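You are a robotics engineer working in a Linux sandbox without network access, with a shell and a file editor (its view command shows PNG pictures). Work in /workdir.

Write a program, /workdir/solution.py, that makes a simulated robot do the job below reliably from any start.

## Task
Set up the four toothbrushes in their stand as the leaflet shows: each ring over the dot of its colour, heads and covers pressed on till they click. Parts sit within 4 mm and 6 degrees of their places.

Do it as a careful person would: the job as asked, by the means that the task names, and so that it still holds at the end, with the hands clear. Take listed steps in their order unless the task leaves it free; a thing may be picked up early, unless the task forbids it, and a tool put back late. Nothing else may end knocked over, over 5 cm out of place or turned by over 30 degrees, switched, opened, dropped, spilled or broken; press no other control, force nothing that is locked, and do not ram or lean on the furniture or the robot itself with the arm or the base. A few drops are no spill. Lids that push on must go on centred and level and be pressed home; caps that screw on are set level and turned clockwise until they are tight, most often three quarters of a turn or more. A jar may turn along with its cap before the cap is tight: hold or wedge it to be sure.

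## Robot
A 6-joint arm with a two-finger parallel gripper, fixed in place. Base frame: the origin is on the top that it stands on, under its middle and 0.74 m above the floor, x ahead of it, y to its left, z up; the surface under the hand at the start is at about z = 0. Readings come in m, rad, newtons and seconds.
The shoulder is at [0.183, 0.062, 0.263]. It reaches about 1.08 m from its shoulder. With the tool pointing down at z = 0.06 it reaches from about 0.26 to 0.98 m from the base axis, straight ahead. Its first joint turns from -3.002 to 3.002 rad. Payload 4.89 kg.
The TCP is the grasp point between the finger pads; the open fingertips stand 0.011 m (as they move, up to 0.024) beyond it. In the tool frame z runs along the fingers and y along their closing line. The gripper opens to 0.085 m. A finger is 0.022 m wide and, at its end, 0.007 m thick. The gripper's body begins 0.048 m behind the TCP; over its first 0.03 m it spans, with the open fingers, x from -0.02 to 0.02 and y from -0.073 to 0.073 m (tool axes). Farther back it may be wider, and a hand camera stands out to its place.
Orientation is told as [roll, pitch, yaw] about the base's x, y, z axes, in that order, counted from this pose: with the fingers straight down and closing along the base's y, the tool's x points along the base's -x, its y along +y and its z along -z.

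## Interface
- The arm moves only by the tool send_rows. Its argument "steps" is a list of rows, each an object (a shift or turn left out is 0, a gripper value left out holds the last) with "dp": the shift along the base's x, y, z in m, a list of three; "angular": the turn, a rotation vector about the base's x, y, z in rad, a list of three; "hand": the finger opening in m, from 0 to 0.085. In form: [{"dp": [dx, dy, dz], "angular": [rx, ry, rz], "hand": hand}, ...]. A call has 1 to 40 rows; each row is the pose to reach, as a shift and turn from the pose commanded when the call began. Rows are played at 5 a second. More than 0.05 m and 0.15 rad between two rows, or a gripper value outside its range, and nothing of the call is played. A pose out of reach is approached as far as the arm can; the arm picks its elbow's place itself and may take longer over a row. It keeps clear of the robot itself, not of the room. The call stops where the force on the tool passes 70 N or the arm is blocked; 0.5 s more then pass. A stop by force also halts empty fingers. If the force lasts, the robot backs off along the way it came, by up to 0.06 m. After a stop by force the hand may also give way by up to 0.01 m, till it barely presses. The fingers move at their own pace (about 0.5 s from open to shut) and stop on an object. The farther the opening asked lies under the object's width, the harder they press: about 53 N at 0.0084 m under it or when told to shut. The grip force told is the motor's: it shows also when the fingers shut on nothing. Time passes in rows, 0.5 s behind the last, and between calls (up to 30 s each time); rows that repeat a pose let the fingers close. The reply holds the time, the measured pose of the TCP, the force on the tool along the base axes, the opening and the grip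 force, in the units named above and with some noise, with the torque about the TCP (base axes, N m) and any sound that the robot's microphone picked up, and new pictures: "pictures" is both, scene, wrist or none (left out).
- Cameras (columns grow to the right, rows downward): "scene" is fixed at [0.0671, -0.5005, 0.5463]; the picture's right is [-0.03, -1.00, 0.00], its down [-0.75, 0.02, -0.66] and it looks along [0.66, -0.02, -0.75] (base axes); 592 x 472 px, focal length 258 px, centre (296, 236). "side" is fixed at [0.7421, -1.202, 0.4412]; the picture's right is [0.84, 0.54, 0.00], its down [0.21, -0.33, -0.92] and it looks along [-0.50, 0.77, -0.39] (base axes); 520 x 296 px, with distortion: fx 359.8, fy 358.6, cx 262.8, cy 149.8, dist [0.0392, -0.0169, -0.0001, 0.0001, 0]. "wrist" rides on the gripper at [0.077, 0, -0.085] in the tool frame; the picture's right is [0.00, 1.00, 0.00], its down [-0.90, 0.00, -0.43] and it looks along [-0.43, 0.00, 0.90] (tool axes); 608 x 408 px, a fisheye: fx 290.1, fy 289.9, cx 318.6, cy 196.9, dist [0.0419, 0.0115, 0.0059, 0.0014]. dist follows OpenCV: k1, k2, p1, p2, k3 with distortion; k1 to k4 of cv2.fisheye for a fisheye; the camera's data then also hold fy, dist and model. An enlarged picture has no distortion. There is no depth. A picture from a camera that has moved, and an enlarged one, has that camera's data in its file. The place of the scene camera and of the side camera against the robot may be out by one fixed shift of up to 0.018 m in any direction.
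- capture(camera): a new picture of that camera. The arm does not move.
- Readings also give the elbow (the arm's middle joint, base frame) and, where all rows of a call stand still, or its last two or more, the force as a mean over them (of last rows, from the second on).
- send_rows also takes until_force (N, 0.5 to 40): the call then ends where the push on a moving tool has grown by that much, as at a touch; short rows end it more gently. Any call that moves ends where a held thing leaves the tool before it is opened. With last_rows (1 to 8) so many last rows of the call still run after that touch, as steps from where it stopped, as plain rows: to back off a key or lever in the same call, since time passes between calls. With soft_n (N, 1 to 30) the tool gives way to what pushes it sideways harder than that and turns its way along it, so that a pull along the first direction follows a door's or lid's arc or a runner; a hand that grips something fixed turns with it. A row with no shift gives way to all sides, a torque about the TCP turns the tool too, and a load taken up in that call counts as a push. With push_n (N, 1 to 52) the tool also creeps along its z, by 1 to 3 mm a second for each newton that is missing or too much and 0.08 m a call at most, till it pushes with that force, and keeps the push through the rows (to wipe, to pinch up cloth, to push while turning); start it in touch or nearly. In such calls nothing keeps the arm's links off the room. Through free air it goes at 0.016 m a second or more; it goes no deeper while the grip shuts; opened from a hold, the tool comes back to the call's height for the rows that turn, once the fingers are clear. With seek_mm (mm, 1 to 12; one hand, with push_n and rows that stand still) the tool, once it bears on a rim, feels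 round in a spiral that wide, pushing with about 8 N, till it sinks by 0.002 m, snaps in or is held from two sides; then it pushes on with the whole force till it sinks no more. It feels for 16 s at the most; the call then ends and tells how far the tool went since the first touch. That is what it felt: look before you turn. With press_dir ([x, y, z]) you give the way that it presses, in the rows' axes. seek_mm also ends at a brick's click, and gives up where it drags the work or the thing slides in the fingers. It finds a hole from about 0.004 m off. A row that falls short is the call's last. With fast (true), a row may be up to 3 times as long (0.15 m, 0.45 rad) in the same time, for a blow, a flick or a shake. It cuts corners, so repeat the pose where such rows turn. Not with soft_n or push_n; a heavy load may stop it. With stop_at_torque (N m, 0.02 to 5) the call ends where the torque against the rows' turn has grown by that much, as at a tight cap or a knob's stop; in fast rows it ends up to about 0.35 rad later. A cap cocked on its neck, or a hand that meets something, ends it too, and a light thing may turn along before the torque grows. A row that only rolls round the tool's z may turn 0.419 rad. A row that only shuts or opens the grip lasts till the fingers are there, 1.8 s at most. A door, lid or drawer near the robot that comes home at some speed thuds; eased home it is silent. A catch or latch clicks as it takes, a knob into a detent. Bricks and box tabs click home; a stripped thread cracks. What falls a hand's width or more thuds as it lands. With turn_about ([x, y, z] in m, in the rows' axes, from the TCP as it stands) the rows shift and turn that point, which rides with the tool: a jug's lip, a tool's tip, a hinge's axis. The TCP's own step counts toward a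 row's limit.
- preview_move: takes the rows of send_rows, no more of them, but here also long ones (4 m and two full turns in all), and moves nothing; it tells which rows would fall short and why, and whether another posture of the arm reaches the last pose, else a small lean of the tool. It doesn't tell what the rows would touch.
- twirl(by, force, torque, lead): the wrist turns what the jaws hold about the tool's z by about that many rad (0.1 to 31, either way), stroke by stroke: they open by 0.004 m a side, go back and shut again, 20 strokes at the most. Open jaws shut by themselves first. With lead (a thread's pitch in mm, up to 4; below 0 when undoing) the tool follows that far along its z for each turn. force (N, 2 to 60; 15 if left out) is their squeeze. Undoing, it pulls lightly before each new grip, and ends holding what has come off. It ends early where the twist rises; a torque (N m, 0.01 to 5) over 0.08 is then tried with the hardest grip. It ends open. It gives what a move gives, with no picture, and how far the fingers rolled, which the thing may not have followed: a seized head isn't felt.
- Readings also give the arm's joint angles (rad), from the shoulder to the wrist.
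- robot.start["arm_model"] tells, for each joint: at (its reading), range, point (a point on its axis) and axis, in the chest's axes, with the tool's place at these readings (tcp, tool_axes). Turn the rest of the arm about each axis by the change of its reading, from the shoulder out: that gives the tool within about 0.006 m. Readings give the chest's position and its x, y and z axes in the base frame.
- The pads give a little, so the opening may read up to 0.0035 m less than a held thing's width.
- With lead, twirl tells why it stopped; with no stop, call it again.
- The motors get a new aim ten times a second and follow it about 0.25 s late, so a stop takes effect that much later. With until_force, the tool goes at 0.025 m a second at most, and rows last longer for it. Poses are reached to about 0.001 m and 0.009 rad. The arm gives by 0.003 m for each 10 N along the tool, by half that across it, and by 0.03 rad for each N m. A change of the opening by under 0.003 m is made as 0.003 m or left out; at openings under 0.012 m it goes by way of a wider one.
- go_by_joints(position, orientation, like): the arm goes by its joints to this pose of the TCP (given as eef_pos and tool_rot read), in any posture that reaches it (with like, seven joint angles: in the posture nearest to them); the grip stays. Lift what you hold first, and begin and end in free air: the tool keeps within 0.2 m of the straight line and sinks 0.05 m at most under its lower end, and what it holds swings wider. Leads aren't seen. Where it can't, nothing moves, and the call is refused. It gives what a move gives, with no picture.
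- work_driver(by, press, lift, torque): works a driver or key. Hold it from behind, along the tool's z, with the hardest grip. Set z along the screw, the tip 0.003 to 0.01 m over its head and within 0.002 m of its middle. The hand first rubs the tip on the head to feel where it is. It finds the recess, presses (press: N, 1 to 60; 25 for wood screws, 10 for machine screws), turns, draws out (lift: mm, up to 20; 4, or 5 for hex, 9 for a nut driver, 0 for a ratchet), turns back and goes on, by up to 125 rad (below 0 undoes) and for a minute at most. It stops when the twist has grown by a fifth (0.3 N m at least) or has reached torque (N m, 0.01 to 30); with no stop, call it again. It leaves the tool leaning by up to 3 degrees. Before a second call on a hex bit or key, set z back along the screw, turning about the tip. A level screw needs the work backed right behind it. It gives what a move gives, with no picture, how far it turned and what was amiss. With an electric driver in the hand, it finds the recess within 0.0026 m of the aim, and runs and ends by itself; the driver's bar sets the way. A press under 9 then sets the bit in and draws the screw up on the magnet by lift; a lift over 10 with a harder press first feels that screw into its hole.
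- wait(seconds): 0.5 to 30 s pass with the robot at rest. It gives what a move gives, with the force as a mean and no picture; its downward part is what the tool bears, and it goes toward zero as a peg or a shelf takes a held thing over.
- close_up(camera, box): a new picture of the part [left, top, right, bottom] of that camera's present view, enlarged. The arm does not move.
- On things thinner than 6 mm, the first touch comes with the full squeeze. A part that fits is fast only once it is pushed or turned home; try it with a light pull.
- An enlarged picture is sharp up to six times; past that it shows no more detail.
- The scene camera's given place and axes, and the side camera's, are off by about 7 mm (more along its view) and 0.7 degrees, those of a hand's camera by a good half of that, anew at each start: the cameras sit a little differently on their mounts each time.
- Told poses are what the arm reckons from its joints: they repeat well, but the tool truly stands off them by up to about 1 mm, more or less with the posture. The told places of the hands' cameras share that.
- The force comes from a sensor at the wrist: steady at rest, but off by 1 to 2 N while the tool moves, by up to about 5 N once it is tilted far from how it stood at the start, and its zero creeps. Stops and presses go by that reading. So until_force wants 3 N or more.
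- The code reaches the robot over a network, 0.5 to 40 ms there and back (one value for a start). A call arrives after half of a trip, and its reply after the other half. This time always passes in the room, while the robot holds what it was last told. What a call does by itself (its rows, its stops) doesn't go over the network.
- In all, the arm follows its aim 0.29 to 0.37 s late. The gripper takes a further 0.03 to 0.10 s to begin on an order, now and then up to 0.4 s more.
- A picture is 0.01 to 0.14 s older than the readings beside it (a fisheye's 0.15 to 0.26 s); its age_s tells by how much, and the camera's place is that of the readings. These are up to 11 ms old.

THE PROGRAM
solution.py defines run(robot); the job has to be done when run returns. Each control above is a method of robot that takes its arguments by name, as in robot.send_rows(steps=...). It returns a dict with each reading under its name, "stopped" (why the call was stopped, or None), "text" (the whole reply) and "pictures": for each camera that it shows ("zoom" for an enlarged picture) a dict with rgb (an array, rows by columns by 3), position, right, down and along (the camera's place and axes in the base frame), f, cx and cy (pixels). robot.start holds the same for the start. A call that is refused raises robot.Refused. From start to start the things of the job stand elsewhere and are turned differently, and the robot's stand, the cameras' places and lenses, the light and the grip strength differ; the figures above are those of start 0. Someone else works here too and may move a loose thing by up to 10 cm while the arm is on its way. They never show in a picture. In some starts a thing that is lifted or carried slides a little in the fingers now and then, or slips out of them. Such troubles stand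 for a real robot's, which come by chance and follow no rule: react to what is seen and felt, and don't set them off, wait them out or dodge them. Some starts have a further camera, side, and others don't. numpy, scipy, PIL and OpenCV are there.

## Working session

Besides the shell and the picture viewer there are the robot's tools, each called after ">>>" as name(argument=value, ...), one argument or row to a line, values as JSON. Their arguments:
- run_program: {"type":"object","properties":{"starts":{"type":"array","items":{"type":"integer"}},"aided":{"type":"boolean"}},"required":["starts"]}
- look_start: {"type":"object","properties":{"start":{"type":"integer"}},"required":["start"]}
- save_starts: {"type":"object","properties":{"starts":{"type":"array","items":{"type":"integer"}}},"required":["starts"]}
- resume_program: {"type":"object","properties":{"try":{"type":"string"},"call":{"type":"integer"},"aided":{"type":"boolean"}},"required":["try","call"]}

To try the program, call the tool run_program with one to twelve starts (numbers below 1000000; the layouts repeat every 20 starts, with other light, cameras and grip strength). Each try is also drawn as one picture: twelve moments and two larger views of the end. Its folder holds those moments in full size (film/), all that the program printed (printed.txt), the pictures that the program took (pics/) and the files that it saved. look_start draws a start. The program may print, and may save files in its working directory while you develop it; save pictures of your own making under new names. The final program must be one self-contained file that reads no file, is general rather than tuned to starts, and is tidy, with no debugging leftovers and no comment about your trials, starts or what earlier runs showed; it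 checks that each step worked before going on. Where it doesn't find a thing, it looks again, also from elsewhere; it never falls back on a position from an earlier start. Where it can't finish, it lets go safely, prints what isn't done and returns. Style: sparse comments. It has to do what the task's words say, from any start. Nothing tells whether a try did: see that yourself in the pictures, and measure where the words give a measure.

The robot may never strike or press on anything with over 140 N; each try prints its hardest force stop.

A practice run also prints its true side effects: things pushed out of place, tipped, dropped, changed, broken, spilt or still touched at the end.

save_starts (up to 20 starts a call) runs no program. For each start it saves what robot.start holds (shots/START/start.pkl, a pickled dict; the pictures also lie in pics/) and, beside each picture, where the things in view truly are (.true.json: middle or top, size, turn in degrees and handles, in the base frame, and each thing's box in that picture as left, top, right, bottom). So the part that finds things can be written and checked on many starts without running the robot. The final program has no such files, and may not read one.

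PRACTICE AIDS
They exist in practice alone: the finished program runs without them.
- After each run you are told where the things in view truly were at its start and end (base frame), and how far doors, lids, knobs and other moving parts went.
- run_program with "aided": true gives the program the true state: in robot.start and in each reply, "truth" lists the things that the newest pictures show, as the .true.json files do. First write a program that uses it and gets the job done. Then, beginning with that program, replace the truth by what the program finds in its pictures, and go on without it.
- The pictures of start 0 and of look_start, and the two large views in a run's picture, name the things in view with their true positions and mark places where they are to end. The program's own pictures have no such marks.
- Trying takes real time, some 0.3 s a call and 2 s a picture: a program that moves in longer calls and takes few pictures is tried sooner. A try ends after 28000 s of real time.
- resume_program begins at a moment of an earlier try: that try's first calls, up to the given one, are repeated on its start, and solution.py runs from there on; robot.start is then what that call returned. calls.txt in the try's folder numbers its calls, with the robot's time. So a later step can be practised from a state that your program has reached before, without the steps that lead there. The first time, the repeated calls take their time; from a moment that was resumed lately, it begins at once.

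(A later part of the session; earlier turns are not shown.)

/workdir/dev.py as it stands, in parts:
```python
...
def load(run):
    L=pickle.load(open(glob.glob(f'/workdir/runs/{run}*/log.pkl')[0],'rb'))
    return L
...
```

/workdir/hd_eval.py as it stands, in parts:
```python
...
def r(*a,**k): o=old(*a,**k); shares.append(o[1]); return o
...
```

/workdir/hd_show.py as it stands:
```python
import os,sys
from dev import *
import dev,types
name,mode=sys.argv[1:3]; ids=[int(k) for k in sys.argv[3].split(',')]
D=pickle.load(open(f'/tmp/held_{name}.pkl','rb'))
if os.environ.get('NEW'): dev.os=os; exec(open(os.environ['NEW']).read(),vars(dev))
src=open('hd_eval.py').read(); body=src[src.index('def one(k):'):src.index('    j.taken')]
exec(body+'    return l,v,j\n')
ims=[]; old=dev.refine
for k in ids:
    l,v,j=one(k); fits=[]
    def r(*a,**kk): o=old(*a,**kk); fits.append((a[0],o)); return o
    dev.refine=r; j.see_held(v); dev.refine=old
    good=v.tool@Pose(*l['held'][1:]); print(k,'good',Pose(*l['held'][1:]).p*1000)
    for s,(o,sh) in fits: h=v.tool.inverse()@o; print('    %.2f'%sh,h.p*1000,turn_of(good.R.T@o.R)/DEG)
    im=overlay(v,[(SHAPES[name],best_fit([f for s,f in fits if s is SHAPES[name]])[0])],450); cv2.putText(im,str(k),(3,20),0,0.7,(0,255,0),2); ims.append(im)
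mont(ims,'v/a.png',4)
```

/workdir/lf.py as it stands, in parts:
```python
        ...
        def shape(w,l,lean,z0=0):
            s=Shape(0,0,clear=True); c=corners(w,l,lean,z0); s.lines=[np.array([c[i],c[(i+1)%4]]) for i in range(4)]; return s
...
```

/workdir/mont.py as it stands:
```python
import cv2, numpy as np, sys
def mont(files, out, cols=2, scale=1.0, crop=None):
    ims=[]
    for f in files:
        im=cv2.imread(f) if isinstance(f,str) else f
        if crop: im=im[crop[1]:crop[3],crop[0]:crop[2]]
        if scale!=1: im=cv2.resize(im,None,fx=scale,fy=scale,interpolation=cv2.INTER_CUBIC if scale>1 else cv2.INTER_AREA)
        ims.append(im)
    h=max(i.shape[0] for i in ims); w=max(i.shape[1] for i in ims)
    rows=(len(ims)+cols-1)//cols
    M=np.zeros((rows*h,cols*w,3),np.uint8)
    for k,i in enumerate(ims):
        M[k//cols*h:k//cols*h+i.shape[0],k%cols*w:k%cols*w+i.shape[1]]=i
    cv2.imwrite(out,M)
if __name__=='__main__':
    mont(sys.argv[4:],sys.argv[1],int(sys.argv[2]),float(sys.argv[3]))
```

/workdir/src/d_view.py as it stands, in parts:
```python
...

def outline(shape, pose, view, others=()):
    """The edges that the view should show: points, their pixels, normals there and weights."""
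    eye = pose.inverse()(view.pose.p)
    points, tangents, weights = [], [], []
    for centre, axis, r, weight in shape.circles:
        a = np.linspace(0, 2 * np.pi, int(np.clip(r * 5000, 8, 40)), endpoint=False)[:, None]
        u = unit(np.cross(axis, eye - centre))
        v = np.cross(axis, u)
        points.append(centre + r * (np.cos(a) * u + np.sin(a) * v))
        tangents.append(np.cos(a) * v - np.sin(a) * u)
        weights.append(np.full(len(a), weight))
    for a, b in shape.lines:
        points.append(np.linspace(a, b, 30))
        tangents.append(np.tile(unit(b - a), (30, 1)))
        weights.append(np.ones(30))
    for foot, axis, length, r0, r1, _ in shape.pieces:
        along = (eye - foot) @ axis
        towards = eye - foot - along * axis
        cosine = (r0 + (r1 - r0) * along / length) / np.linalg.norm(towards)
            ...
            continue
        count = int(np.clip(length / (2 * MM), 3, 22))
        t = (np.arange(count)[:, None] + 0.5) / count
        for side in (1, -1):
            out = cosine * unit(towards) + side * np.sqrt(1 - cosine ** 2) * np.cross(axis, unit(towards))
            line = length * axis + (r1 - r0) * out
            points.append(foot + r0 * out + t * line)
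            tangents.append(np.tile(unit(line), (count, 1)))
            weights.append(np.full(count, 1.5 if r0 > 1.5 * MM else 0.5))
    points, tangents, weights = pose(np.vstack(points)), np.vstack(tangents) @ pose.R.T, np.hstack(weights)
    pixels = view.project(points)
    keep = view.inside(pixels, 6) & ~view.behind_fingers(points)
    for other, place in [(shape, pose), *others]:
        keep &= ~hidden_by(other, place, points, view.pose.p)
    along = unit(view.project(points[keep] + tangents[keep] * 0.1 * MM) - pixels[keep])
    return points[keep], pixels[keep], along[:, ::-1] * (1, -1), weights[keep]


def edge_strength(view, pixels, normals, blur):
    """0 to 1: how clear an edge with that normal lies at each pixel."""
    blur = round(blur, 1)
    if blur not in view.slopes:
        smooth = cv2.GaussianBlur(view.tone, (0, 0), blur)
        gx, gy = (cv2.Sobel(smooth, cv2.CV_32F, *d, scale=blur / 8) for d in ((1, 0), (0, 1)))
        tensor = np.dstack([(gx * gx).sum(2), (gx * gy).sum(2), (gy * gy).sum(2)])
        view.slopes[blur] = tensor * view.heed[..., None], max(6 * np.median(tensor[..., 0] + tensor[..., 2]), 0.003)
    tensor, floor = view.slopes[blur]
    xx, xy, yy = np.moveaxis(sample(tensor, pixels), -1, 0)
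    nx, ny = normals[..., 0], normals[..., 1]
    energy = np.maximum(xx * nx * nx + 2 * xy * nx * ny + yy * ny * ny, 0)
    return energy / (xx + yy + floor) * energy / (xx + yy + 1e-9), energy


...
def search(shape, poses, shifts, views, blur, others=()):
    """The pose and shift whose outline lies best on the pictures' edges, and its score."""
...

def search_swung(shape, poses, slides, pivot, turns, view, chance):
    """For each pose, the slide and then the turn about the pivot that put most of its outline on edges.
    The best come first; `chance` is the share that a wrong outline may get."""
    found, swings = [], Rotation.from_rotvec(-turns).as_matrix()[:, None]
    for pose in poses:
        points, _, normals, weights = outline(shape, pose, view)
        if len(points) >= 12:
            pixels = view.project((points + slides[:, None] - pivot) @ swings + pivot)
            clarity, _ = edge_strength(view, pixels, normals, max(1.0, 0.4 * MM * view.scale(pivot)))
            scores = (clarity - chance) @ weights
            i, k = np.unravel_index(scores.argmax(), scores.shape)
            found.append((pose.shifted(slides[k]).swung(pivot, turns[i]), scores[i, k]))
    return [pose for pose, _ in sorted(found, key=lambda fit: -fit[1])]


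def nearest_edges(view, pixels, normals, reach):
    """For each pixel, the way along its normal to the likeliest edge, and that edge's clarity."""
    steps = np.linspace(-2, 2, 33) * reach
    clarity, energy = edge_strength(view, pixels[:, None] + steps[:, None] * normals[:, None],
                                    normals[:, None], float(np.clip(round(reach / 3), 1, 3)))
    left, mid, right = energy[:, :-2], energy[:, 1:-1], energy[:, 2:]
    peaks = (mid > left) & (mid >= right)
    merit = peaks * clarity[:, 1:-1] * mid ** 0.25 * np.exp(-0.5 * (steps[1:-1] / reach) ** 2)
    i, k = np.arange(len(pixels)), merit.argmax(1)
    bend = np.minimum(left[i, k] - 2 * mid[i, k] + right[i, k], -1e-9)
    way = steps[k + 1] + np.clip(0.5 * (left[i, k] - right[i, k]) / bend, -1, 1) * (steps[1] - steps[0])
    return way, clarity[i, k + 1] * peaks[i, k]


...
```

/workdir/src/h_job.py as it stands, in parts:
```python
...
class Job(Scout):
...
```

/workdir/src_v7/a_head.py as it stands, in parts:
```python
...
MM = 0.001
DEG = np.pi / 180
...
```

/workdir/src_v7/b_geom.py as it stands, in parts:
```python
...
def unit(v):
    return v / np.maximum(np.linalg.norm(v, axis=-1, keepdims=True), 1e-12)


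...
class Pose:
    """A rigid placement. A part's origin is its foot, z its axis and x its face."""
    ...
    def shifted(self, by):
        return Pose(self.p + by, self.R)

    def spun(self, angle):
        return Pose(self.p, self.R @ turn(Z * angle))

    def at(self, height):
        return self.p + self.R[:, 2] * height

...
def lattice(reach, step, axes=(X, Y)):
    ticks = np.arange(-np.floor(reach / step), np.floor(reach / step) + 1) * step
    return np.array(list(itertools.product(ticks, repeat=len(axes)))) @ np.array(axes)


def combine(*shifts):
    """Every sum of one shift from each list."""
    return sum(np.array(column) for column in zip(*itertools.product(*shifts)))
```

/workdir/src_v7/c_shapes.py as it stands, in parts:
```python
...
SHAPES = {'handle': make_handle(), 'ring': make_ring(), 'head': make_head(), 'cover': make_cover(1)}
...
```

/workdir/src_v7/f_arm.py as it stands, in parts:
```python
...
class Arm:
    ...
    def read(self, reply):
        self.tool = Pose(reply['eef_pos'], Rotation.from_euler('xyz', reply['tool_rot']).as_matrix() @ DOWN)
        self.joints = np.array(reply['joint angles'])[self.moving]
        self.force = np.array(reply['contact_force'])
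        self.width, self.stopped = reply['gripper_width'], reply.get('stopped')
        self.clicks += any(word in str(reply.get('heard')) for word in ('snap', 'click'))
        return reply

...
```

View /workdir/v/a.png

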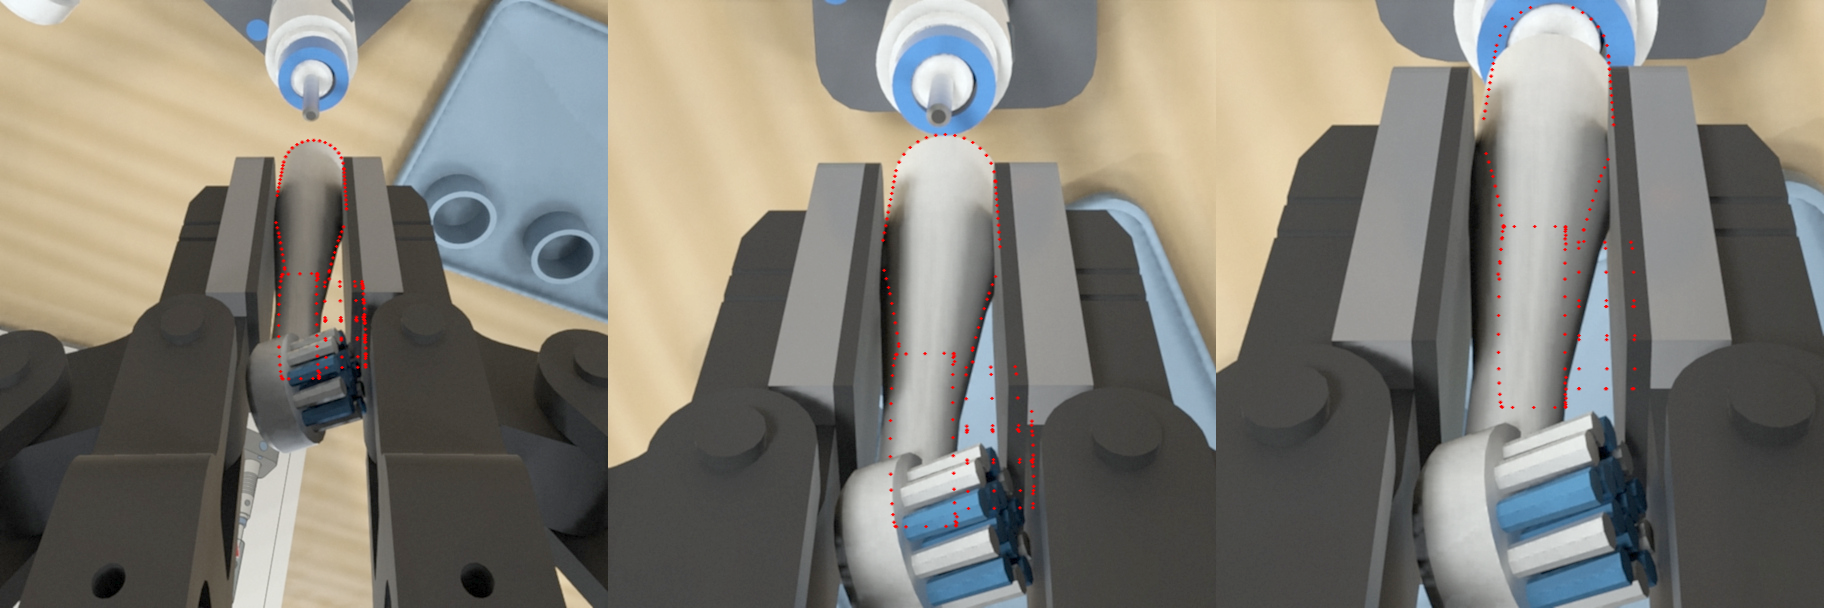

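```bash
cd /workdir && cp -r src src_v8a && python3 - <<'E'
from dev import *
out=[]
for f in sorted(glob.glob('runs/061*/log.pkl')):
    L=pickle.load(open(f,'rb'))
    for i,l in enumerate(L):
        if not isinstance(l,dict) or not l.get('held') or not l.get('truth') or l['camera']!='wrist': continue
        name=l['held'][0]
        if name!='head' or not any(x[0]==name for x in l['fits'][:1]): continue
        tool=Pose(*l['tool']); mid=(tool@Pose(*l['held'][1:])).at(SHAPES[name].length/2)
        T=[x for x in l['truth'] if name in x['name']]
        if not T: continue
        t=min(T,key=lambda x:np.linalg.norm(x['centre']-mid))
        if np.linalg.norm(t['centre']-mid)>0.03: continue
        out.append(dict(l,truth=t,run=f.split('/')[1],i=i))
print(len(out)); pickle.dump(out,open('/tmp/held_slid.pkl','wb'))
D=pickle.load(open('/tmp/held_head.pkl','rb')); print(len(D))
a=np.array([np.degrees(np.arctan2(Pose(*l['held'][1:]).R[1,0],Pose(*l['held'][1:]).R[0,0])) for l in D])
print(np.histogram(a,np.arange(-180,181,15)))
E
nproc; sed -i 's/^D=pickle.load(open(f.\/tmp\/held_{name}.pkl.,.rb.))/D=pickle.load(open(f"\/tmp\/held_{os.environ.get(\x27SET\x27,name)}.pkl","rb"))/' hd_eval.py; grep -n "^D=" hd_eval.py; SET=slid python3 hd_eval.py head v8slid
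```

```text
80
877
(array([  1,   0,   0,   0,   0,   1,   7,   1,  15,  18,  33,   8,  13,  36, 257, 462,   6,  12,   5,   0,   0,   1,   0,   1]), array([-180, -165, -150, -135, -120, -105,  -90,  -75,  -60,  -45,  -30,  -15,    0,   15,   30,   45,   60,   75,   90,  105,  120,  135,  150,  165,  180]))
2
7:D=pickle.load(open(f"/tmp/held_{os.environ.get('SET',name)}.pkl","rb"))
v8slid  80 bad 9 unseen 1 share q [0.4  0.44 0.62 0.65] yaw |.| q [ 0.48  9.55 64.53] time 1.0108897366375005
061_start14 53 [12.   -0.98 -0.96  0.53 14.71  2.95  3.    0.41 12.   22.34  2.18]
061_start14 60 [16.   -0.4  -0.31 -0.88 16.5   2.55  4.    0.43 12.   21.31  2.16]
061_start14 73 [23.   -0.2  -1.6  10.66 16.1   0.11  3.    0.36 12.   -1.    2.26]
061_start14 74 [24.   -0.98 -1.73  1.59  8.98  5.22  4.    0.41 12.   13.07  2.17]
061_start5 86 [ 55.    -1.1    1.3   -2.89 -31.08   2.44   3.     0.44  12.    35.05   2.52]
061_start5 99 [ 62.    -0.45   0.97  -7.39 -22.21  11.23   4.     0.5   12.    36.87   2.41]
061_start5 100 [ 63.    -0.12   2.66  -7.06 -22.46   0.1    8.     0.63   3.     0.52   0.33]
061_start5 101 [ 64.    -0.36   2.42 -21.04 -33.96   2.63   8.     0.51  12.    20.59   1.95]
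061_start5 121 [ 65.    -0.12   0.39  -0.46 179.54   1.18   2.     0.62   9.     2.32   1.26]
```

```bash
cd /workdir && sed -i 's/^D=pickle.load(open(f.\/tmp\/held_{name}.pkl.,.rb.))/D=pickle.load(open(f"\/tmp\/held_{os.environ.get(\x27SET\x27,name)}.pkl","rb"))/' hd_show.py && SET=slid python3 hd_show.py head "" 12,16,23,24,55,62,65,13 | grep good
```

```text
12 good [ 0.    0.   32.49]
16 good [ 0.    0.   32.49]
23 good [ 0.    0.   32.49]
24 good [ 0.    0.   32.49]
55 good [ 0.    0.   32.49]
62 good [ 0.    0.   32.49]
65 good [ 6.09  0.   35.16]
13 good [ 1.35  0.06 43.15]
```

View /workdir/v/a.png

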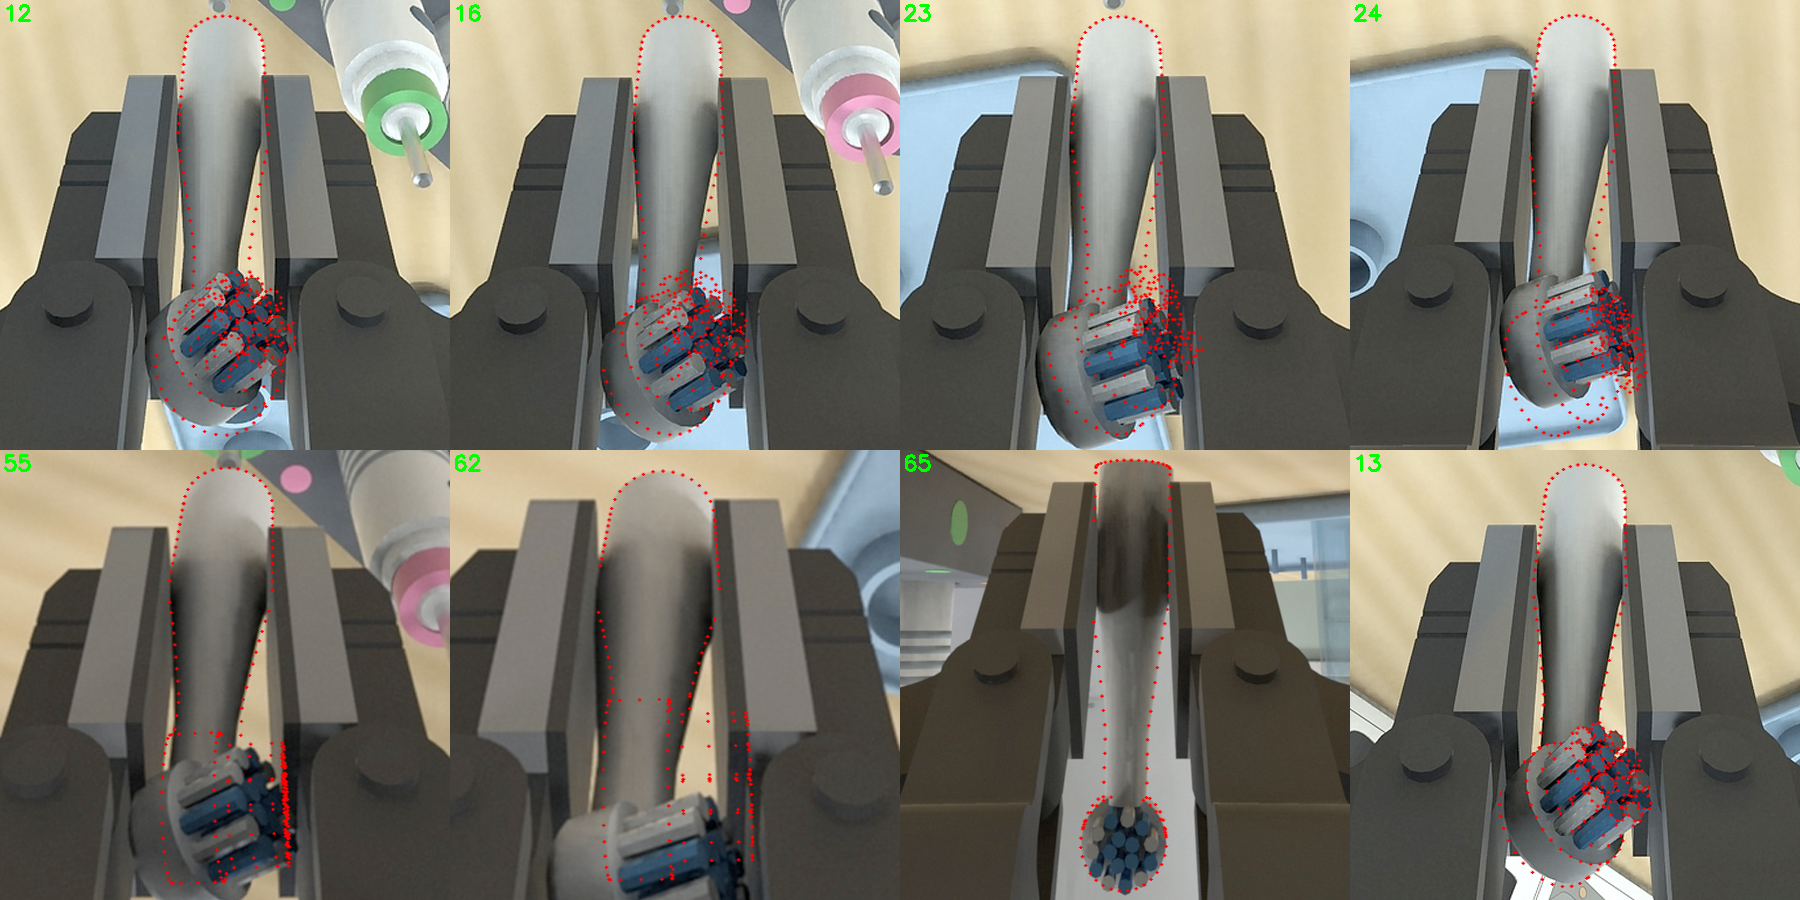

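```bash
cd /workdir && cat > /tmp/n1.py <<'E'
TW=float(os.environ.get('TW',0.5)); FADE=int(os.environ.get('FADE',0)); TOP=int(os.environ.get('TOP',2)); YS=float(os.environ.get('YS',0)); BL=float(os.environ.get('BL',0.4)); CH=float(os.environ.get('CH',0.4)); SP=float(os.environ.get('SP',6))
_src=open('/workdir/src/d_view.py').read()
_o=_src[_src.index('def outline'):_src.index('def edge_strength')]
_o=_o.replace("1.5 if r0 > 1.5 * MM else 0.5","1.5 if r0 > 1.5 * MM else TW").replace("weights.append(np.full(len(a), weight))","weights.append(np.full(len(a), weight*(abs(unit(eye-centre)@axis) if FADE and r<1.1*MM else 1)))")
exec(_o)
exec(_src[_src.index('def search_swung'):_src.index('def nearest_edges')].replace('0.4 * MM','BL*MM'))
def held_guesses(self, before, frame, view):
        part, (ahead, across, along) = self.held, frame.T[:, None]
        for reach, slide in ((2, 0), (4, 14)):
            shifts = combine(lattice(reach * MM, 0.6 * MM, ahead), lattice(1.5 * MM, 0.5 * MM, across),
                             lattice(slide * MM, 2 * MM, along))
            yield search(part.shape, [before], shifts, [view], 0.5 * MM)[0]
        height = (part.kind.low + part.kind.high) / 2
        step = min(0.7 * MM / max(height, part.shape.length - height), 2 * DEG)
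        turns = combine(lattice(12 * DEG, step, across), lattice(4 * DEG, step, ahead))
        spins = np.arange(-42, 43, SP) * DEG if part.name == 'head' else [0]
        poses = [before.shifted(-5 * MM * along[0]+y*MM*across[0]).spun(a) for a in spins for y in ((-YS,0,YS) if YS else (0,))]
        yield from search_swung(part.shape, poses, lattice(10 * MM, 1.2 * MM, along), before.at(height), turns,
                                view, CH)[:TOP]
Job.held_guesses=held_guesses
E
export SET=slid NEW=/tmp/n1.py ROWS=10
for cfg in "FADE=1" "FADE=1 TW=1" "FADE=1 TW=1 TOP=8" "FADE=1 TW=1 TOP=8 YS=0.6" ; do echo "== $cfg"; env $cfg python3 hd_eval.py head t; done
```

```text
== FADE=1
t  80 bad 8 unseen 1 share q [0.42 0.49 0.63 0.65] yaw |.| q [ 0.51  2.31 65.87] time 1.0582801861250002
061_start14 53 [12.   -0.97 -0.88  0.61 14.85  2.91  3.    0.43 12.   22.33  2.55]
061_start14 73 [23.   -0.2  -1.6  10.66 16.1   0.11  3.    0.39 12.   -1.    2.95]
061_start14 74 [24.   -1.01 -1.84  1.47  7.77  5.31  4.    0.44 12.   13.7   2.85]
061_start5 86 [ 55.    -1.14   1.23  -3.45 -35.65   2.57   3.     0.5   12.    38.02   2.35]
061_start5 99 [ 62.    -0.98   0.4   -8.07 -26.78  10.7    4.     0.49  12.    39.98   2.25]
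061_start5 100 [ 63.    -0.09   2.71  -6.92 -22.21   0.16   8.     0.61   3.     0.56   0.32]
061_start5 101 [ 64.    -0.33   2.25 -21.05 -33.93   2.83   8.     0.49  12.    20.64   1.99]
061_start5 121 [ 65.    -0.12   0.39  -0.46 179.54   1.18   2.     0.62   9.     2.32   1.41]
== FADE=1 TW=1
t  80 bad 6 unseen 1 share q [0.41 0.55 0.63 0.65] yaw |.| q [ 0.5   1.09 64.56] time 1.0148983232875
061_start14 53 [12.   -0.74 -0.42  0.68 12.99  1.94  3.    0.42 12.   21.24  2.36]
061_start14 73 [23.   -0.2  -1.6  10.66 16.1   0.11  3.    0.39 12.   -1.    2.44]
061_start14 74 [24.   -1.04 -1.57  1.7   7.98  5.12  4.    0.41 12.   13.38  2.38]
061_start5 100 [ 63.    -0.09   2.68  -6.94 -22.17   0.16   8.     0.57   3.     0.54   0.3 ]
061_start5 101 [ 64.    -0.35   2.35 -20.99 -33.99   2.67   8.     0.46  12.    20.57   1.95]
061_start5 121 [ 65.    -0.12   0.39  -0.46 179.54   1.18   2.     0.62   9.     2.32   1.28]
== FADE=1 TW=1 TOP=8
t  80 bad 2 unseen 0 share q [0.44 0.57 0.64 0.66] yaw |.| q [ 0.49  1.   55.22] time 1.1640020907125002
061_start5 100 [ 63.    -0.09   2.68  -6.94 -22.17   0.16   8.     0.57   3.     0.54   0.36]
061_start5 121 [ 65.    -0.12   0.39  -0.46 179.54   1.18   2.     0.62   9.     2.32   1.35]
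== FADE=1 TW=1 TOP=8 YS=0.6
t  80 bad 3 unseen 0 share q [0.54 0.58 0.64 0.66] yaw |.| q [ 0.48  1.08 63.88] time 2.1285705030624995
061_start5 100 [ 63.    -0.09   2.68  -6.94 -22.17   0.16   8.     0.57   3.     0.54   0.35]
061_start5 101 [ 64.    -0.49   2.09 -15.44 -33.13   0.85   8.     0.47  30.    14.27   5.46]
061_start5 121 [ 65.    -0.12   0.39  -0.46 179.54   1.18   2.     0.62   9.     2.32   2.63]
```

```bash
cd /workdir && export SET=slid NEW=/tmp/n1.py ROWS=10
for cfg in "FADE=1 TW=1.5 TOP=8" "FADE=1 TW=1 TOP=15" "FADE=0 TW=1 TOP=15" "FADE=0 TW=0.5 TOP=15" "FADE=0 TW=1.5 TOP=15"  ; do echo "== $cfg"; env $cfg python3 hd_eval.py head t; python3 -c "
import numpy as np; R=np.load('/tmp/hd_head_t_.npy'); print('low shares',[(int(r[0]),round(r[7],2)) for r in R if r[7]<0.57])"; done
```

```text
== FADE=1 TW=1.5 TOP=8
t  80 bad 2 unseen 0 share q [0.55 0.59 0.63 0.66] yaw |.| q [ 0.52  0.99 40.26] time 1.1178896343999998
061_start5 100 [63.   -2.17 -0.04 -3.2  -2.49  8.69  8.    0.71  9.   16.12  1.79]
061_start5 121 [ 65.    -0.12   0.39  -0.46 179.54   1.18   2.     0.62   9.     2.32   1.3 ]
low shares [(77, np.float64(0.54)), (78, np.float64(0.56))]
== FADE=1 TW=1 TOP=15
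t  80 bad 3 unseen 0 share q [0.53 0.58 0.64 0.66] yaw |.| q [ 0.5   1.05 55.31] time 1.2376715417624997
061_start14 73 [ 23.    -1.31  -1.19  -1.79 -22.29   2.33   3.     0.46  51.    32.57   5.2 ]
061_start5 100 [ 63.    -0.09   2.68  -6.94 -22.17   0.16   8.     0.57   3.     0.54   0.35]
061_start5 121 [ 65.    -0.12   0.39  -0.46 179.54   1.18   2.     0.62   9.     2.32   1.53]
low shares [(23, np.float64(0.46)), (77, np.float64(0.55))]
== FADE=0 TW=1 TOP=15
t  80 bad 4 unseen 0 share q [0.47 0.59 0.62 0.65] yaw |.| q [ 0.49  0.98 58.17] time 1.1111571648874996
061_start14 73 [ 23.    -1.02  -3.16   1.85 -25.91   8.82   3.     0.44  51.    31.43   4.66]
061_start5 100 [ 63.    -0.12   2.67  -7.02 -22.54   0.11   8.     0.59   3.     0.57   0.32]
061_start5 101 [64.   -2.36 -1.17 -2.9  -2.45  9.27  8.    0.63 24.   16.03  2.42]
061_start5 121 [ 65.    -0.12   0.39  -0.46 179.54   1.18   2.     0.62   9.     2.32   1.22]
low shares [(23, np.float64(0.44)), (24, np.float64(0.48)), (77, np.float64(0.57))]
== FADE=0 TW=0.5 TOP=15
t  80 bad 5 unseen 0 share q [0.48 0.57 0.62 0.66] yaw |.| q [ 0.48  0.99 64.53] time 1.1570684499375
061_start14 73 [ 23.    -0.07  -1.43  -0.94 -24.3    1.45   3.     0.46  51.    32.8    4.38]
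061_start14 74 [ 24.    -1.    -2.43   1.62 -26.64   6.59   4.     0.49  51.    30.99   4.45]
061_start5 100 [ 63.    -0.12   2.66  -7.06 -22.46   0.1    8.     0.63   3.     0.52   0.31]
061_start5 101 [ 64.    -0.36   2.42 -21.04 -33.96   2.63   8.     0.51  51.    20.59   3.87]
061_start5 121 [ 65.    -0.12   0.39  -0.46 179.54   1.18   2.     0.62   9.     2.32   1.25]
low shares [(16, np.float64(0.48)), (23, np.float64(0.46)), (24, np.float64(0.49)), (64, np.float64(0.51))]
== FADE=0 TW=1.5 TOP=15
t  80 bad 2 unseen 0 share q [0.57 0.59 0.62 0.66] yaw |.| q [ 0.45  0.98 39.65] time 1.0437572713
061_start5 101 [64.   -2.36 -1.17 -2.9  -2.47  9.28  8.    0.65 15.   16.02  1.96]
061_start5 121 [ 65.    -0.12   0.39  -0.46 179.54   1.18   2.     0.62   9.     2.32   1.23]
low shares [(77, np.float64(0.56))]
```

```bash
cd /workdir && export NEW=/tmp/n1.py ROWS=10
for cfg in "FADE=0 TW=1.5 TOP=4" "FADE=0 TW=1.5 TOP=8"  ; do echo "== $cfg"; env SET=slid $cfg python3 hd_eval.py head t; python3 -c "
import numpy as np; R=np.load('/tmp/hd_head_t_.npy'); print('low shares',[(int(r[0]),round(r[7],2)) for r in R if r[7]<0.57])"; done
export FADE=0 TW=1.5 TOP=8; python3 hd_eval.py head v8b sztr 7; python3 hd_eval.py head v8b "" 2; unset NEW;  python3 hd_eval.py head v8a "" 2; cat src/g_find.py | sed -n 60,171p
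```

```text
== FADE=0 TW=1.5 TOP=4
t  80 bad 3 unseen 0 share q [0.52 0.59 0.62 0.66] yaw |.| q [ 0.45  0.98 46.75] time 1.0187851966250006
061_start14 74 [24.   -0.47 -1.78  1.44 11.45  4.71  4.    0.41 18.   12.09  2.7 ]
061_start5 101 [64.   -2.36 -1.17 -2.9  -2.47  9.28  8.    0.65 15.   16.02  2.24]
061_start5 121 [ 65.    -0.12   0.39  -0.46 179.54   1.18   2.     0.62   9.     2.32   1.39]
low shares [(24, np.float64(0.41)), (77, np.float64(0.56))]
== FADE=0 TW=1.5 TOP=8
t  80 bad 2 unseen 0 share q [0.57 0.59 0.62 0.66] yaw |.| q [ 0.45  0.98 39.65] time 1.1153932699125
061_start5 101 [64.   -2.36 -1.17 -2.9  -2.47  9.28  8.    0.65 15.   16.02  2.6 ]
061_start5 121 [ 65.    -0.12   0.39  -0.46 179.54   1.18   2.     0.62   9.     2.32   1.59]
low shares [(77, np.float64(0.56))]
v8b sztr 123 bad 1 unseen 0 share q [0.54 0.57 0.6  0.64] yaw |.| q [0.39 0.9  1.47] time 2.0899396768861793
057_start7 93 [868.     0.72  -1.54   0.31  -1.2    4.01   0.     0.57   6.     7.76   0.56]
v8b  439 bad 9 unseen 2 share q [0.51 0.56 0.61 0.64] yaw |.| q [  0.32   0.82 158.37] time 0.49519903607061494
031_start18 128 [ 204.     -0.63   -1.1    -0.85 -179.71    1.02    1.      0.55   30.      5.77    2.86]
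031_start4 135 [ 222.      0.94    0.34   -2.3  -179.55    1.61    1.      0.5    30.      5.65    2.95]
053_start16 90 [648.    -3.7    6.82   3.42 -28.75   0.39  19.     0.4   30.    -1.     3.01]
053_start16 92 [650.    -5.08   9.43   3.5  -31.49   0.22  23.     0.43  30.     0.32   3.12]
054_start10 92 [682.    -1.26   0.36  -0.13 178.63   0.73   0.     0.53  30.     4.66   2.72]
055_start19 68 [ 730.      0.44    1.12    0.06 -179.76    0.29    0.      0.39   30.     -1.      3.34]
055_start19 70 [732.     6.12   0.24  -4.11 125.31   0.32   7.     0.46  30.     1.98   2.92]
056_start12 77 [ 766.     -0.98    0.06   -0.52 -179.56    1.58    1.      0.55   30.      2.93    2.89]
056_start18 140 [782.    -1.94   0.65   0.46   0.61   0.31   4.     0.58   3.     0.67   0.32]
v8a  439 bad 11 unseen 0 share q [0.48 0.55 0.61 0.64] yaw |.| q [  0.32   0.78 158.7 ] time 0.41386339455353033
031_start18 128 [ 204.     -1.2    -1.76   -1.05 -179.15    0.49    1.      0.58    3.      6.5     0.28]
031_start4 135 [ 222.      0.92    0.31   -2.22 -179.69    1.6     1.      0.55   12.      5.66    1.73]
053_start16 88 [646.    -0.69   2.56  -2.68  -0.57  10.64  12.     0.51  12.    21.17   1.94]
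053_start16 90 [648.    -3.54   6.81   3.28 -28.79   0.36  19.     0.44  12.     0.26   1.94]
053_start16 92 [650.    -5.09   9.44   3.49 -31.45   0.23  23.     0.46  12.     0.32   1.92]
054_start10 92 [ 682.     -1.54    0.3    -0.46 -177.58    0.92    0.      0.55   12.      6.64    1.83]
055_start19 68 [730.     0.26   0.54  -0.3  179.69   0.29   0.     0.44  12.     0.91   2.25]
055_start19 70 [732.     7.47   0.17  -5.85 127.9    0.35   7.     0.5   12.     1.67   1.88]
056_start12 77 [ 766.     -1.      0.05   -0.57 -179.51    1.6     1.      0.59    3.      2.99    0.31]
056_start18 140 [782.    -1.97   0.64   0.66   0.6    0.27   4.     0.55  12.     0.51   2.07]
             for depth in np.arange(-24, 25, 8) * MM]
    pose, _ = search(STAND, poses, lattice(reach, 2 * MM), [view], 1.2 * MM)
    return refine(STAND, pose, [view], (0.02, 0.02, 0.02, 0.05, 0.05, 0.1))


def likely_spins(shape, pose, views, swing):
    """A head's pose spun within the swing to where its bristles fit best and, as tufts look alike, to either side."""
    if shape is not SHAPES['head']:
        return [pose]
    poses = [pose.spun(a) for a in lattice(swing, 4 * DEG, [(1,)])[:, 0]]
    best, _ = search(shape, poses, lattice(MM, 0.5 * MM, pose.R.T[:2]), views, 0.3 * MM)
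    return [best.spun(a * DEG) for a in (0, 5, -5)]


def fit_lying(shape, guess, views, others):
    """Fits a lying part to two views, either end first. Returns the pose and the share that fits."""
    rough, half, fits = STEM if shape is SHAPES['head'] else shape, shape.length / 2, []
    for start in (guess, guess.swung(guess.at(half), Z * np.pi)):
        along = start.R[:, 2]
        shifts = combine(lattice(0.3 * shape.length + 0.004, 1.5 * MM, [along]),
                         lattice(0.012, MM, [np.cross(Z, along)]))
        pose, _ = search(rough, [start.swung(start.at(half), Z * a) for a in np.arange(-10, 11, 1.25) * DEG],
                         shifts, views[:1], 0.7 * MM, others)
        ray = unit(views[0].pose.p - pose.at(half))
        pitch = unit(np.cross(ray, pose.R[:, 2]))
        shifts = combine(np.arange(-8, 30)[:, None] * MM * ray, lattice(6 * MM, MM, [pose.R[:, 2]]))
        pose, _ = search(rough, [pose.swung(pose.at(half), pitch * a) for a in np.arange(-30, 31, 1.5) * DEG],
                         shifts, views, 0.6 * MM, others)
        spread = (0.01, 0.01, 0.01, 0.1, 0.1, 1e-4)
        pose, _ = refine(rough, pose, views, spread, frame=pose.R, others=others)
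        shifts = combine(lattice(1.2 * MM, 0.4 * MM, pose.R.T[:2]), lattice(4 * MM, 0.4 * MM, pose.R.T[2:]))
        fits.append(search(shape, likely_spins(shape, pose, views, np.pi), shifts, views, 0.3 * MM, others))
    pose, _ = best_fit(fits)
    return refine(shape, pose, views, spread, frame=pose.R, others=others)


def see_button(pose, view):
    """The handle's pose spun to where its dark button shows, or None.
    The button stands proud, so only its upper rim keeps its place in a view from above."""
    eye, aside = pose.inverse()(view.pose.p), np.arange(-70, 71) * DEG
    spins = np.arctan2(eye[1], eye[0]) + aside
    spin, height, r, a = np.meshgrid(spins, np.arange(91.5, 103, 0.5), (3.5, 4, 5, 5.5),
                                     np.linspace(10, 170, 13) * DEG, indexing='ij')
    bearing = spin + r * np.cos(a) / 13.3
    points = pose(np.stack([13.3 * np.cos(bearing), 13.3 * np.sin(bearing), height + r * np.sin(a)], -1) * MM)
    light = view.colours(points).sum(-1) + 10
    inner, outer = light[:, :, :2].sum(2), light[:, :, 2:].sum(2)
    contrast = (outer - inner) / (outer + inner) * view.inside(view.project(points)).all(2)
    best = np.unravel_index(contrast.mean(-1).argmax(), contrast.shape[:2])
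    clear = np.quantile(contrast[best], 0.25) > 0.14 and abs(aside[best[0]]) < 66 * DEG
    return pose.spun(spins[best[0]]) if clear else None


def tint(rgb):
    rgb = np.log(np.asarray(rgb, float) + 8)
    return rgb[..., ::2] - rgb[..., 1:2]


def read_dots(stand, view):
    """The stand's pose, facing the side that has blue on the left, and each hole's colour with its tint."""
    patch = lattice(2 * MM, MM)
    tints = tint(np.median(view.colours(stand(DOTS)[:, :, None] + patch).reshape(4, -1, 3), axis=1))
    grey = tint(np.median(view.colours(stand(DOTS * (0.7, 0.65, 1)).reshape(-1, 1, 3) + patch), axis=(0, 1)))
    likeness = {name: unit(tints - grey) @ unit(tint(rgb)) for name, rgb in COLOURS.items()}
    order = max(itertools.permutations(COLOURS), key=lambda names: sum(likeness[n][i] for i, n in enumerate(names)))
    if min(likeness[n][i] for i, n in enumerate(order)) < 0.7:
        return stand, None
    dots = list(zip(order, tints))
    return (stand, dict(dots)) if order.index('blue') < 2 else (stand.spun(np.pi), dict(dots[::-1]))


def read_tray(tray, view):
    """Whether the tray holds the handles or the heads, and its pose turned to face as they do."""
    fits = []
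    for (name, row), side in itertools.product((('handle', BACK_ROW), ('head', FRONT_ROW)), (tray, tray.spun(np.pi))):
        scores = [search(SHAPES[name], [side @ upright(slot)], lattice(2 * MM, MM), [view], MM)[1] for slot in row]
        fits.append(((name, side), sum(scores)))
    return best_fit(fits)[0]


def calibrate(sightings, stand):
    """The wrist camera's mount and the stand's pose from (view, pixels of the dots) seen from all round."""
    def placed(x):
        return stand.shifted(x[6:9]).spun(x[9])

    def misses(x):
        dots = placed(x)(DOTS.reshape(-1, 3))
        return np.hstack([(view.remount(x[:6]).project(dots) - pixels).ravel() / view.scale(stand.p) / MM
                          for view, pixels in sightings] + [x[:3] / 0.03, x[3:6] / 0.03])

    fit = least_squares(misses, np.zeros(10), loss='soft_l1', f_scale=0.3, x_scale=MM)
    return fit.x[:6], placed(fit.x)


def ring_colour(pose, view, dots, others):
    points = outline(SHAPES['ring'], pose, view, others)[0]
    middle = pose.at(SHAPES['ring'].length / 2)
    radial = points - middle - ((points - middle) @ pose.R[:, 2:]) * pose.R[:, 2]
    seen = unit(np.median(tint(view.colours(points - radial + unit(radial) * 7.6 * MM)), axis=0))
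    return max(dots, key=lambda name: seen @ unit(dots[name]))


def ring_blobs(view, middle, reach, colour):
    """Places that show a ring of that tint, the likeliest first."""
    places, rgb, seen = top_view(view, middle * (1, 1, 0) + Z * 0.01, reach, MM)
    along, across = np.moveaxis(tint(rgb) @ np.array([unit(colour), unit(colour)[::-1] * (1, -1)]).T, -1, 0)
    alike = np.clip(along / np.linalg.norm(colour), 0, 1.1) ** 2 * np.exp(-(across / 0.25) ** 2) * seen
    alike *= sample(view.heed, view.project(places))
    r = np.hypot(*np.mgrid[-20:21, -20:21])
    inner, outer = ((mask / mask.sum()).astype(np.float32) for mask in ((r > 4) & (r < 9), (r > 13) & (r < 20)))
    score = cv2.filter2D(alike.astype(np.float32), -1, inner - 1.2 * outer)
    return [places[at] for at in peaks_of(score, 15, 4) if score[at] > 0.15]
```

```bash
cd /workdir && grep -n "def locate" -A62 src/h_job.py | sed -n 1,150p; cat hy2.py | head -40
```

```text
503:    def locate(self, part, yaw=None):
504-        """Looks closely at a standing part, from here or from that side; corrects its pose if it is there."""
505-        if yaw is not None:
506-            try:
507-                self.look_at(part.middle, 0.22, yaw, -10 * DEG)
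508-            except Trouble:
509-                return False
510-        view = self.arm.picture(part.box(margin=0.008))
511-        others, start, fits = self.others(part), upright(part.pose.p, part.pose.yaw), []
512-        shifts, sway = lattice(8 * MM, 0.7 * MM), part.kind.sway
513-        spread = [0.01, 0.01, 1e-4, sway, sway, 0.3 if part.kind.faced else 1e-4]
514-        if part.place is None:
515-            start.p[2] = self.floor(start.p)
516-        elif part.name != 'handle':
517-            start.p[:2] = self.member('handle', part.place).pose.p[:2]
518-            shifts = combine(lattice(1.4 * MM, 0.7 * MM), lattice(9 * MM, MM, [Z]))
519-            spread[:3] = 0.0005, 0.0005, 0.01
520-        trials = [([start], shifts, spread, 1.0)]
521-        if part.name == 'head':
522-            trials.append(([start.spun(a) for a in np.arange(-180, 180, 8) * DEG], shifts, spread, 1.0))
523-        if part.place is None:
524-            leans = lattice(8, 1) * (4 if part.name == 'ring' else 1.5) * DEG
525-            poses = [start.swung(start.p, lean).shifted(Z * part.shape.radius * np.linalg.norm(lean)) for lean in leans]
526-            trials.append((poses, lattice(4 * MM, 0.7 * MM), [*spread[:3], 0.03, 0.03, spread[5]], 0.8))
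527-        for poses, shifts, spread, trust in trials:
528-            pose, _ = search(part.shape, poses, shifts, [view], 0.5 * MM, others)
529-            prior = Pose([*start.p[:2], pose.p[2]], pose.R)
530-            pose, share = best_fit(refine(part.shape, spun, [view], spread, prior, others=others)
531-                                   for spun in likely_spins(part.shape, pose, [view], 16 * DEG))
532-            fits.append((pose, share * trust))
533-            if share > part.kind.good_fit:
534-                break
535-        pose, share = best_fit(fits)
536-        if share < part.kind.least_fit or not self.has_colour(part, pose, view):
537-            return False
538-        pose = part.faced(pose, view)
539-        part.pose = pose if pose.tilt > 2 * DEG else upright(pose.p, pose.yaw)
540-        return True
541-
542:    def locate_twice(self, part):
543-        """Whether looks from two sides agree on a standing part."""
544-        seen = []
545-        for yaw, needed in ((0.5, 0), (-1.2, 1), (2.4, 2)):
546-            if self.locate(part, yaw):
547-                seen.append(part.middle)
548-            if len(seen) == 2 or len(seen) < needed:
549-                break
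550-        return len(seen) == 2 and np.linalg.norm(seen[0] - seen[1]) < 0.004
551-
552:    def locate_lying(self, part):
553-        views = []
554-        for side in (1, -1):
555-            self.look_at(part.middle, 0.24, part.pose.heading + side * 1.0, -10 * DEG)
556-            views.append(self.arm.picture(part.box(margin=0.02)))
557-        pose, share = fit_lying(part.shape, part.pose, views, self.others(part))
558-        if share < part.kind.lying_fit or not self.has_colour(part, pose, views[0]):
559-            return False
560-        middle = pose.at(part.shape.length / 2)
561-        sunk = self.floor(middle) + part.shape.radius - max(pose.p[2], middle[2])
562-        part.pose = pose.shifted(Z * np.clip(sunk, 0, 2 * MM))
563-        return True
564-
565-    def confirm(self, part):
566-        """Makes sure that the part is where it should be, if need be from another side."""
567-        yaw = tool_angles(self.arm.tool.R)[0]
568-        if not (self.locate_lying(part) if part.lying else self.locate(part) or self.locate(part, yaw + 1)):
569-            part.lose()
570-            raise Trouble('it is not where it was')
571-        self.find_face(part)
572-
573-    def find_face(self, part):
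574-        """Looks at a standing handle from side after side till its button has shown."""
575-        for side in (0, 2, -2, 1, -1, 3):
576-            if part.face_unseen and not part.lying:
577-                self.locate(part, part.pose.yaw + np.pi + side)
578-
579-
580-# ---------------------------------------------------------------- the job
581-
582-class Job(Scout):
583-    def __init__(self, robot):
584-        super().__init__(robot)
585-        self.faults = {}
586-
587-    # taking a part
588-
589-    def plan_grip(self, part, goal):
590-        """The best way to hold a standing part, as the tool's pose in the part's frame."""
591-        kind, tip = part.kind, finger_tip(part.kind.width)
592-        line = np.linspace(kind.low, kind.high, 12)[:, None] * Z
593-        grips, costs = [], []
594-        for azimuth, lean, offset in itertools.product(
595-                np.arange(24) * 15 * DEG, np.radians([0, 12, -12, 22, -22, 32, -32]), np.arange(-12, 13, 3) * MM):
596-            axes = tool_axes(azimuth, lean)
597-            end = turn(Z * azimuth)[:, 0] * offset + Z * (kind.low + 0.011 * abs(np.sin(lean)))
598-            grip = Pose(end - axes[:, 2] * tip, axes)
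599-            x, _, z = grip.inverse()(line).T
600-            touch = (np.abs(x) < 0.0085) & (z < tip + 1e-6) & (z > tip - 0.036)
601-            on_button = part.name == 'handle' and abs(np.sin(azimuth)) > 0.75
602-            if touch.mean() > 0.55 and not on_button:
603-                grips.append(grip)
604-                costs.append(abs(lean) * 6 + 4 * (1 - touch.mean()) + 250 * abs(x[touch].mean())
605-                             + (2 if kind.faced else 0.3) * np.cos(azimuth) + part.shyness(part.pose @ grip))
606-        room = self.room([part.pose @ grip for grip in grips], part, part.pose)
607-        if kind.faced:
608-            room = np.minimum(room, self.room([goal @ grip for grip in grips], part, goal))
609-        for i in np.argsort(np.array(costs) + (np.maximum(0.008 - room, 0) / 0.0025) ** 2):
610-            tool = part.pose @ grips[i]
611-            there = [goal.shifted(Z * z) @ grips[i] for z in (0, 0.06)] if kind.faced else []
612-            if room[i] > 0.5 * MM and self.arm.reaches(*there, tool.shifted(part.way_out), tool):
613-                return grips[i]
614-        raise HemmedIn('there is no way to take hold of it')
from dev import *
from multiprocessing import Pool
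H=SHAPES['head']
def one(d):
    rng=np.random.default_rng(1); out=[]
    for i,l in enumerate(pickle.load(open(d+'/log.pkl','rb'))):
        F=[f for f in l['fits'] if f[0]=='head' and f[3]>0.5]
        if not F or not l['truth'] or l['camera']!='wrist' or (l['held'] and l['held'][0]!='head'): continue
        _,p,R,q=max(F,key=lambda f:f[3]); pose=Pose(p,R); T=[t for t in l['truth'] if 'head' in t['name']]
        if pose.tilt>0.1 or not T: continue
        t=min(T,key=lambda t:np.linalg.norm(t['centre']-pose.at(0.033)))
        if np.linalg.norm(t['centre']-pose.at(0.033))>0.004: continue
        v=view_of(l); true=t['yaw']*DEG-np.pi/2
        for k in range(2):
            st=upright(p+rng.normal(0,0.3*MM,3),true+rng.normal(0,2*DEG))
            poses=[st.spun(a) for a in lattice(16*DEG,4*DEG,[(1,)])[:,0]]
            b=search(H,poses,lattice(MM,0.5*MM,st.R.T[:2]),[v],0.3*MM)[0]
            sp=(0.002,0.001,0.002,0.01,0.02,0.2) if l['held'] else (0.0005,0.0005,0.01,0.015,0.015,0.3)
            fits=[refine(H,b.spun(a*DEG),[v],sp) for a in (0,5,-5)]
            out.append((bool(l['held']),wrap(fits[0][0].yaw-true)/DEG,wrap(best_fit(fits)[0].yaw-true)/DEG))
    return out
if __name__=='__main__':
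    E=np.array(sum(Pool(4).map(one,sorted(glob.glob('/workdir/runs/04[246]_start*'))),[]))
    for h in (0,1):
        for j in (1,2):
            e=E[E[:,0]==h,j]; print('held' if h else 'free','single' if j==1 else 'three ',len(e),'rms %.2f'%np.sqrt((e**2).mean()),np.sort(abs(e))[-8:])
```

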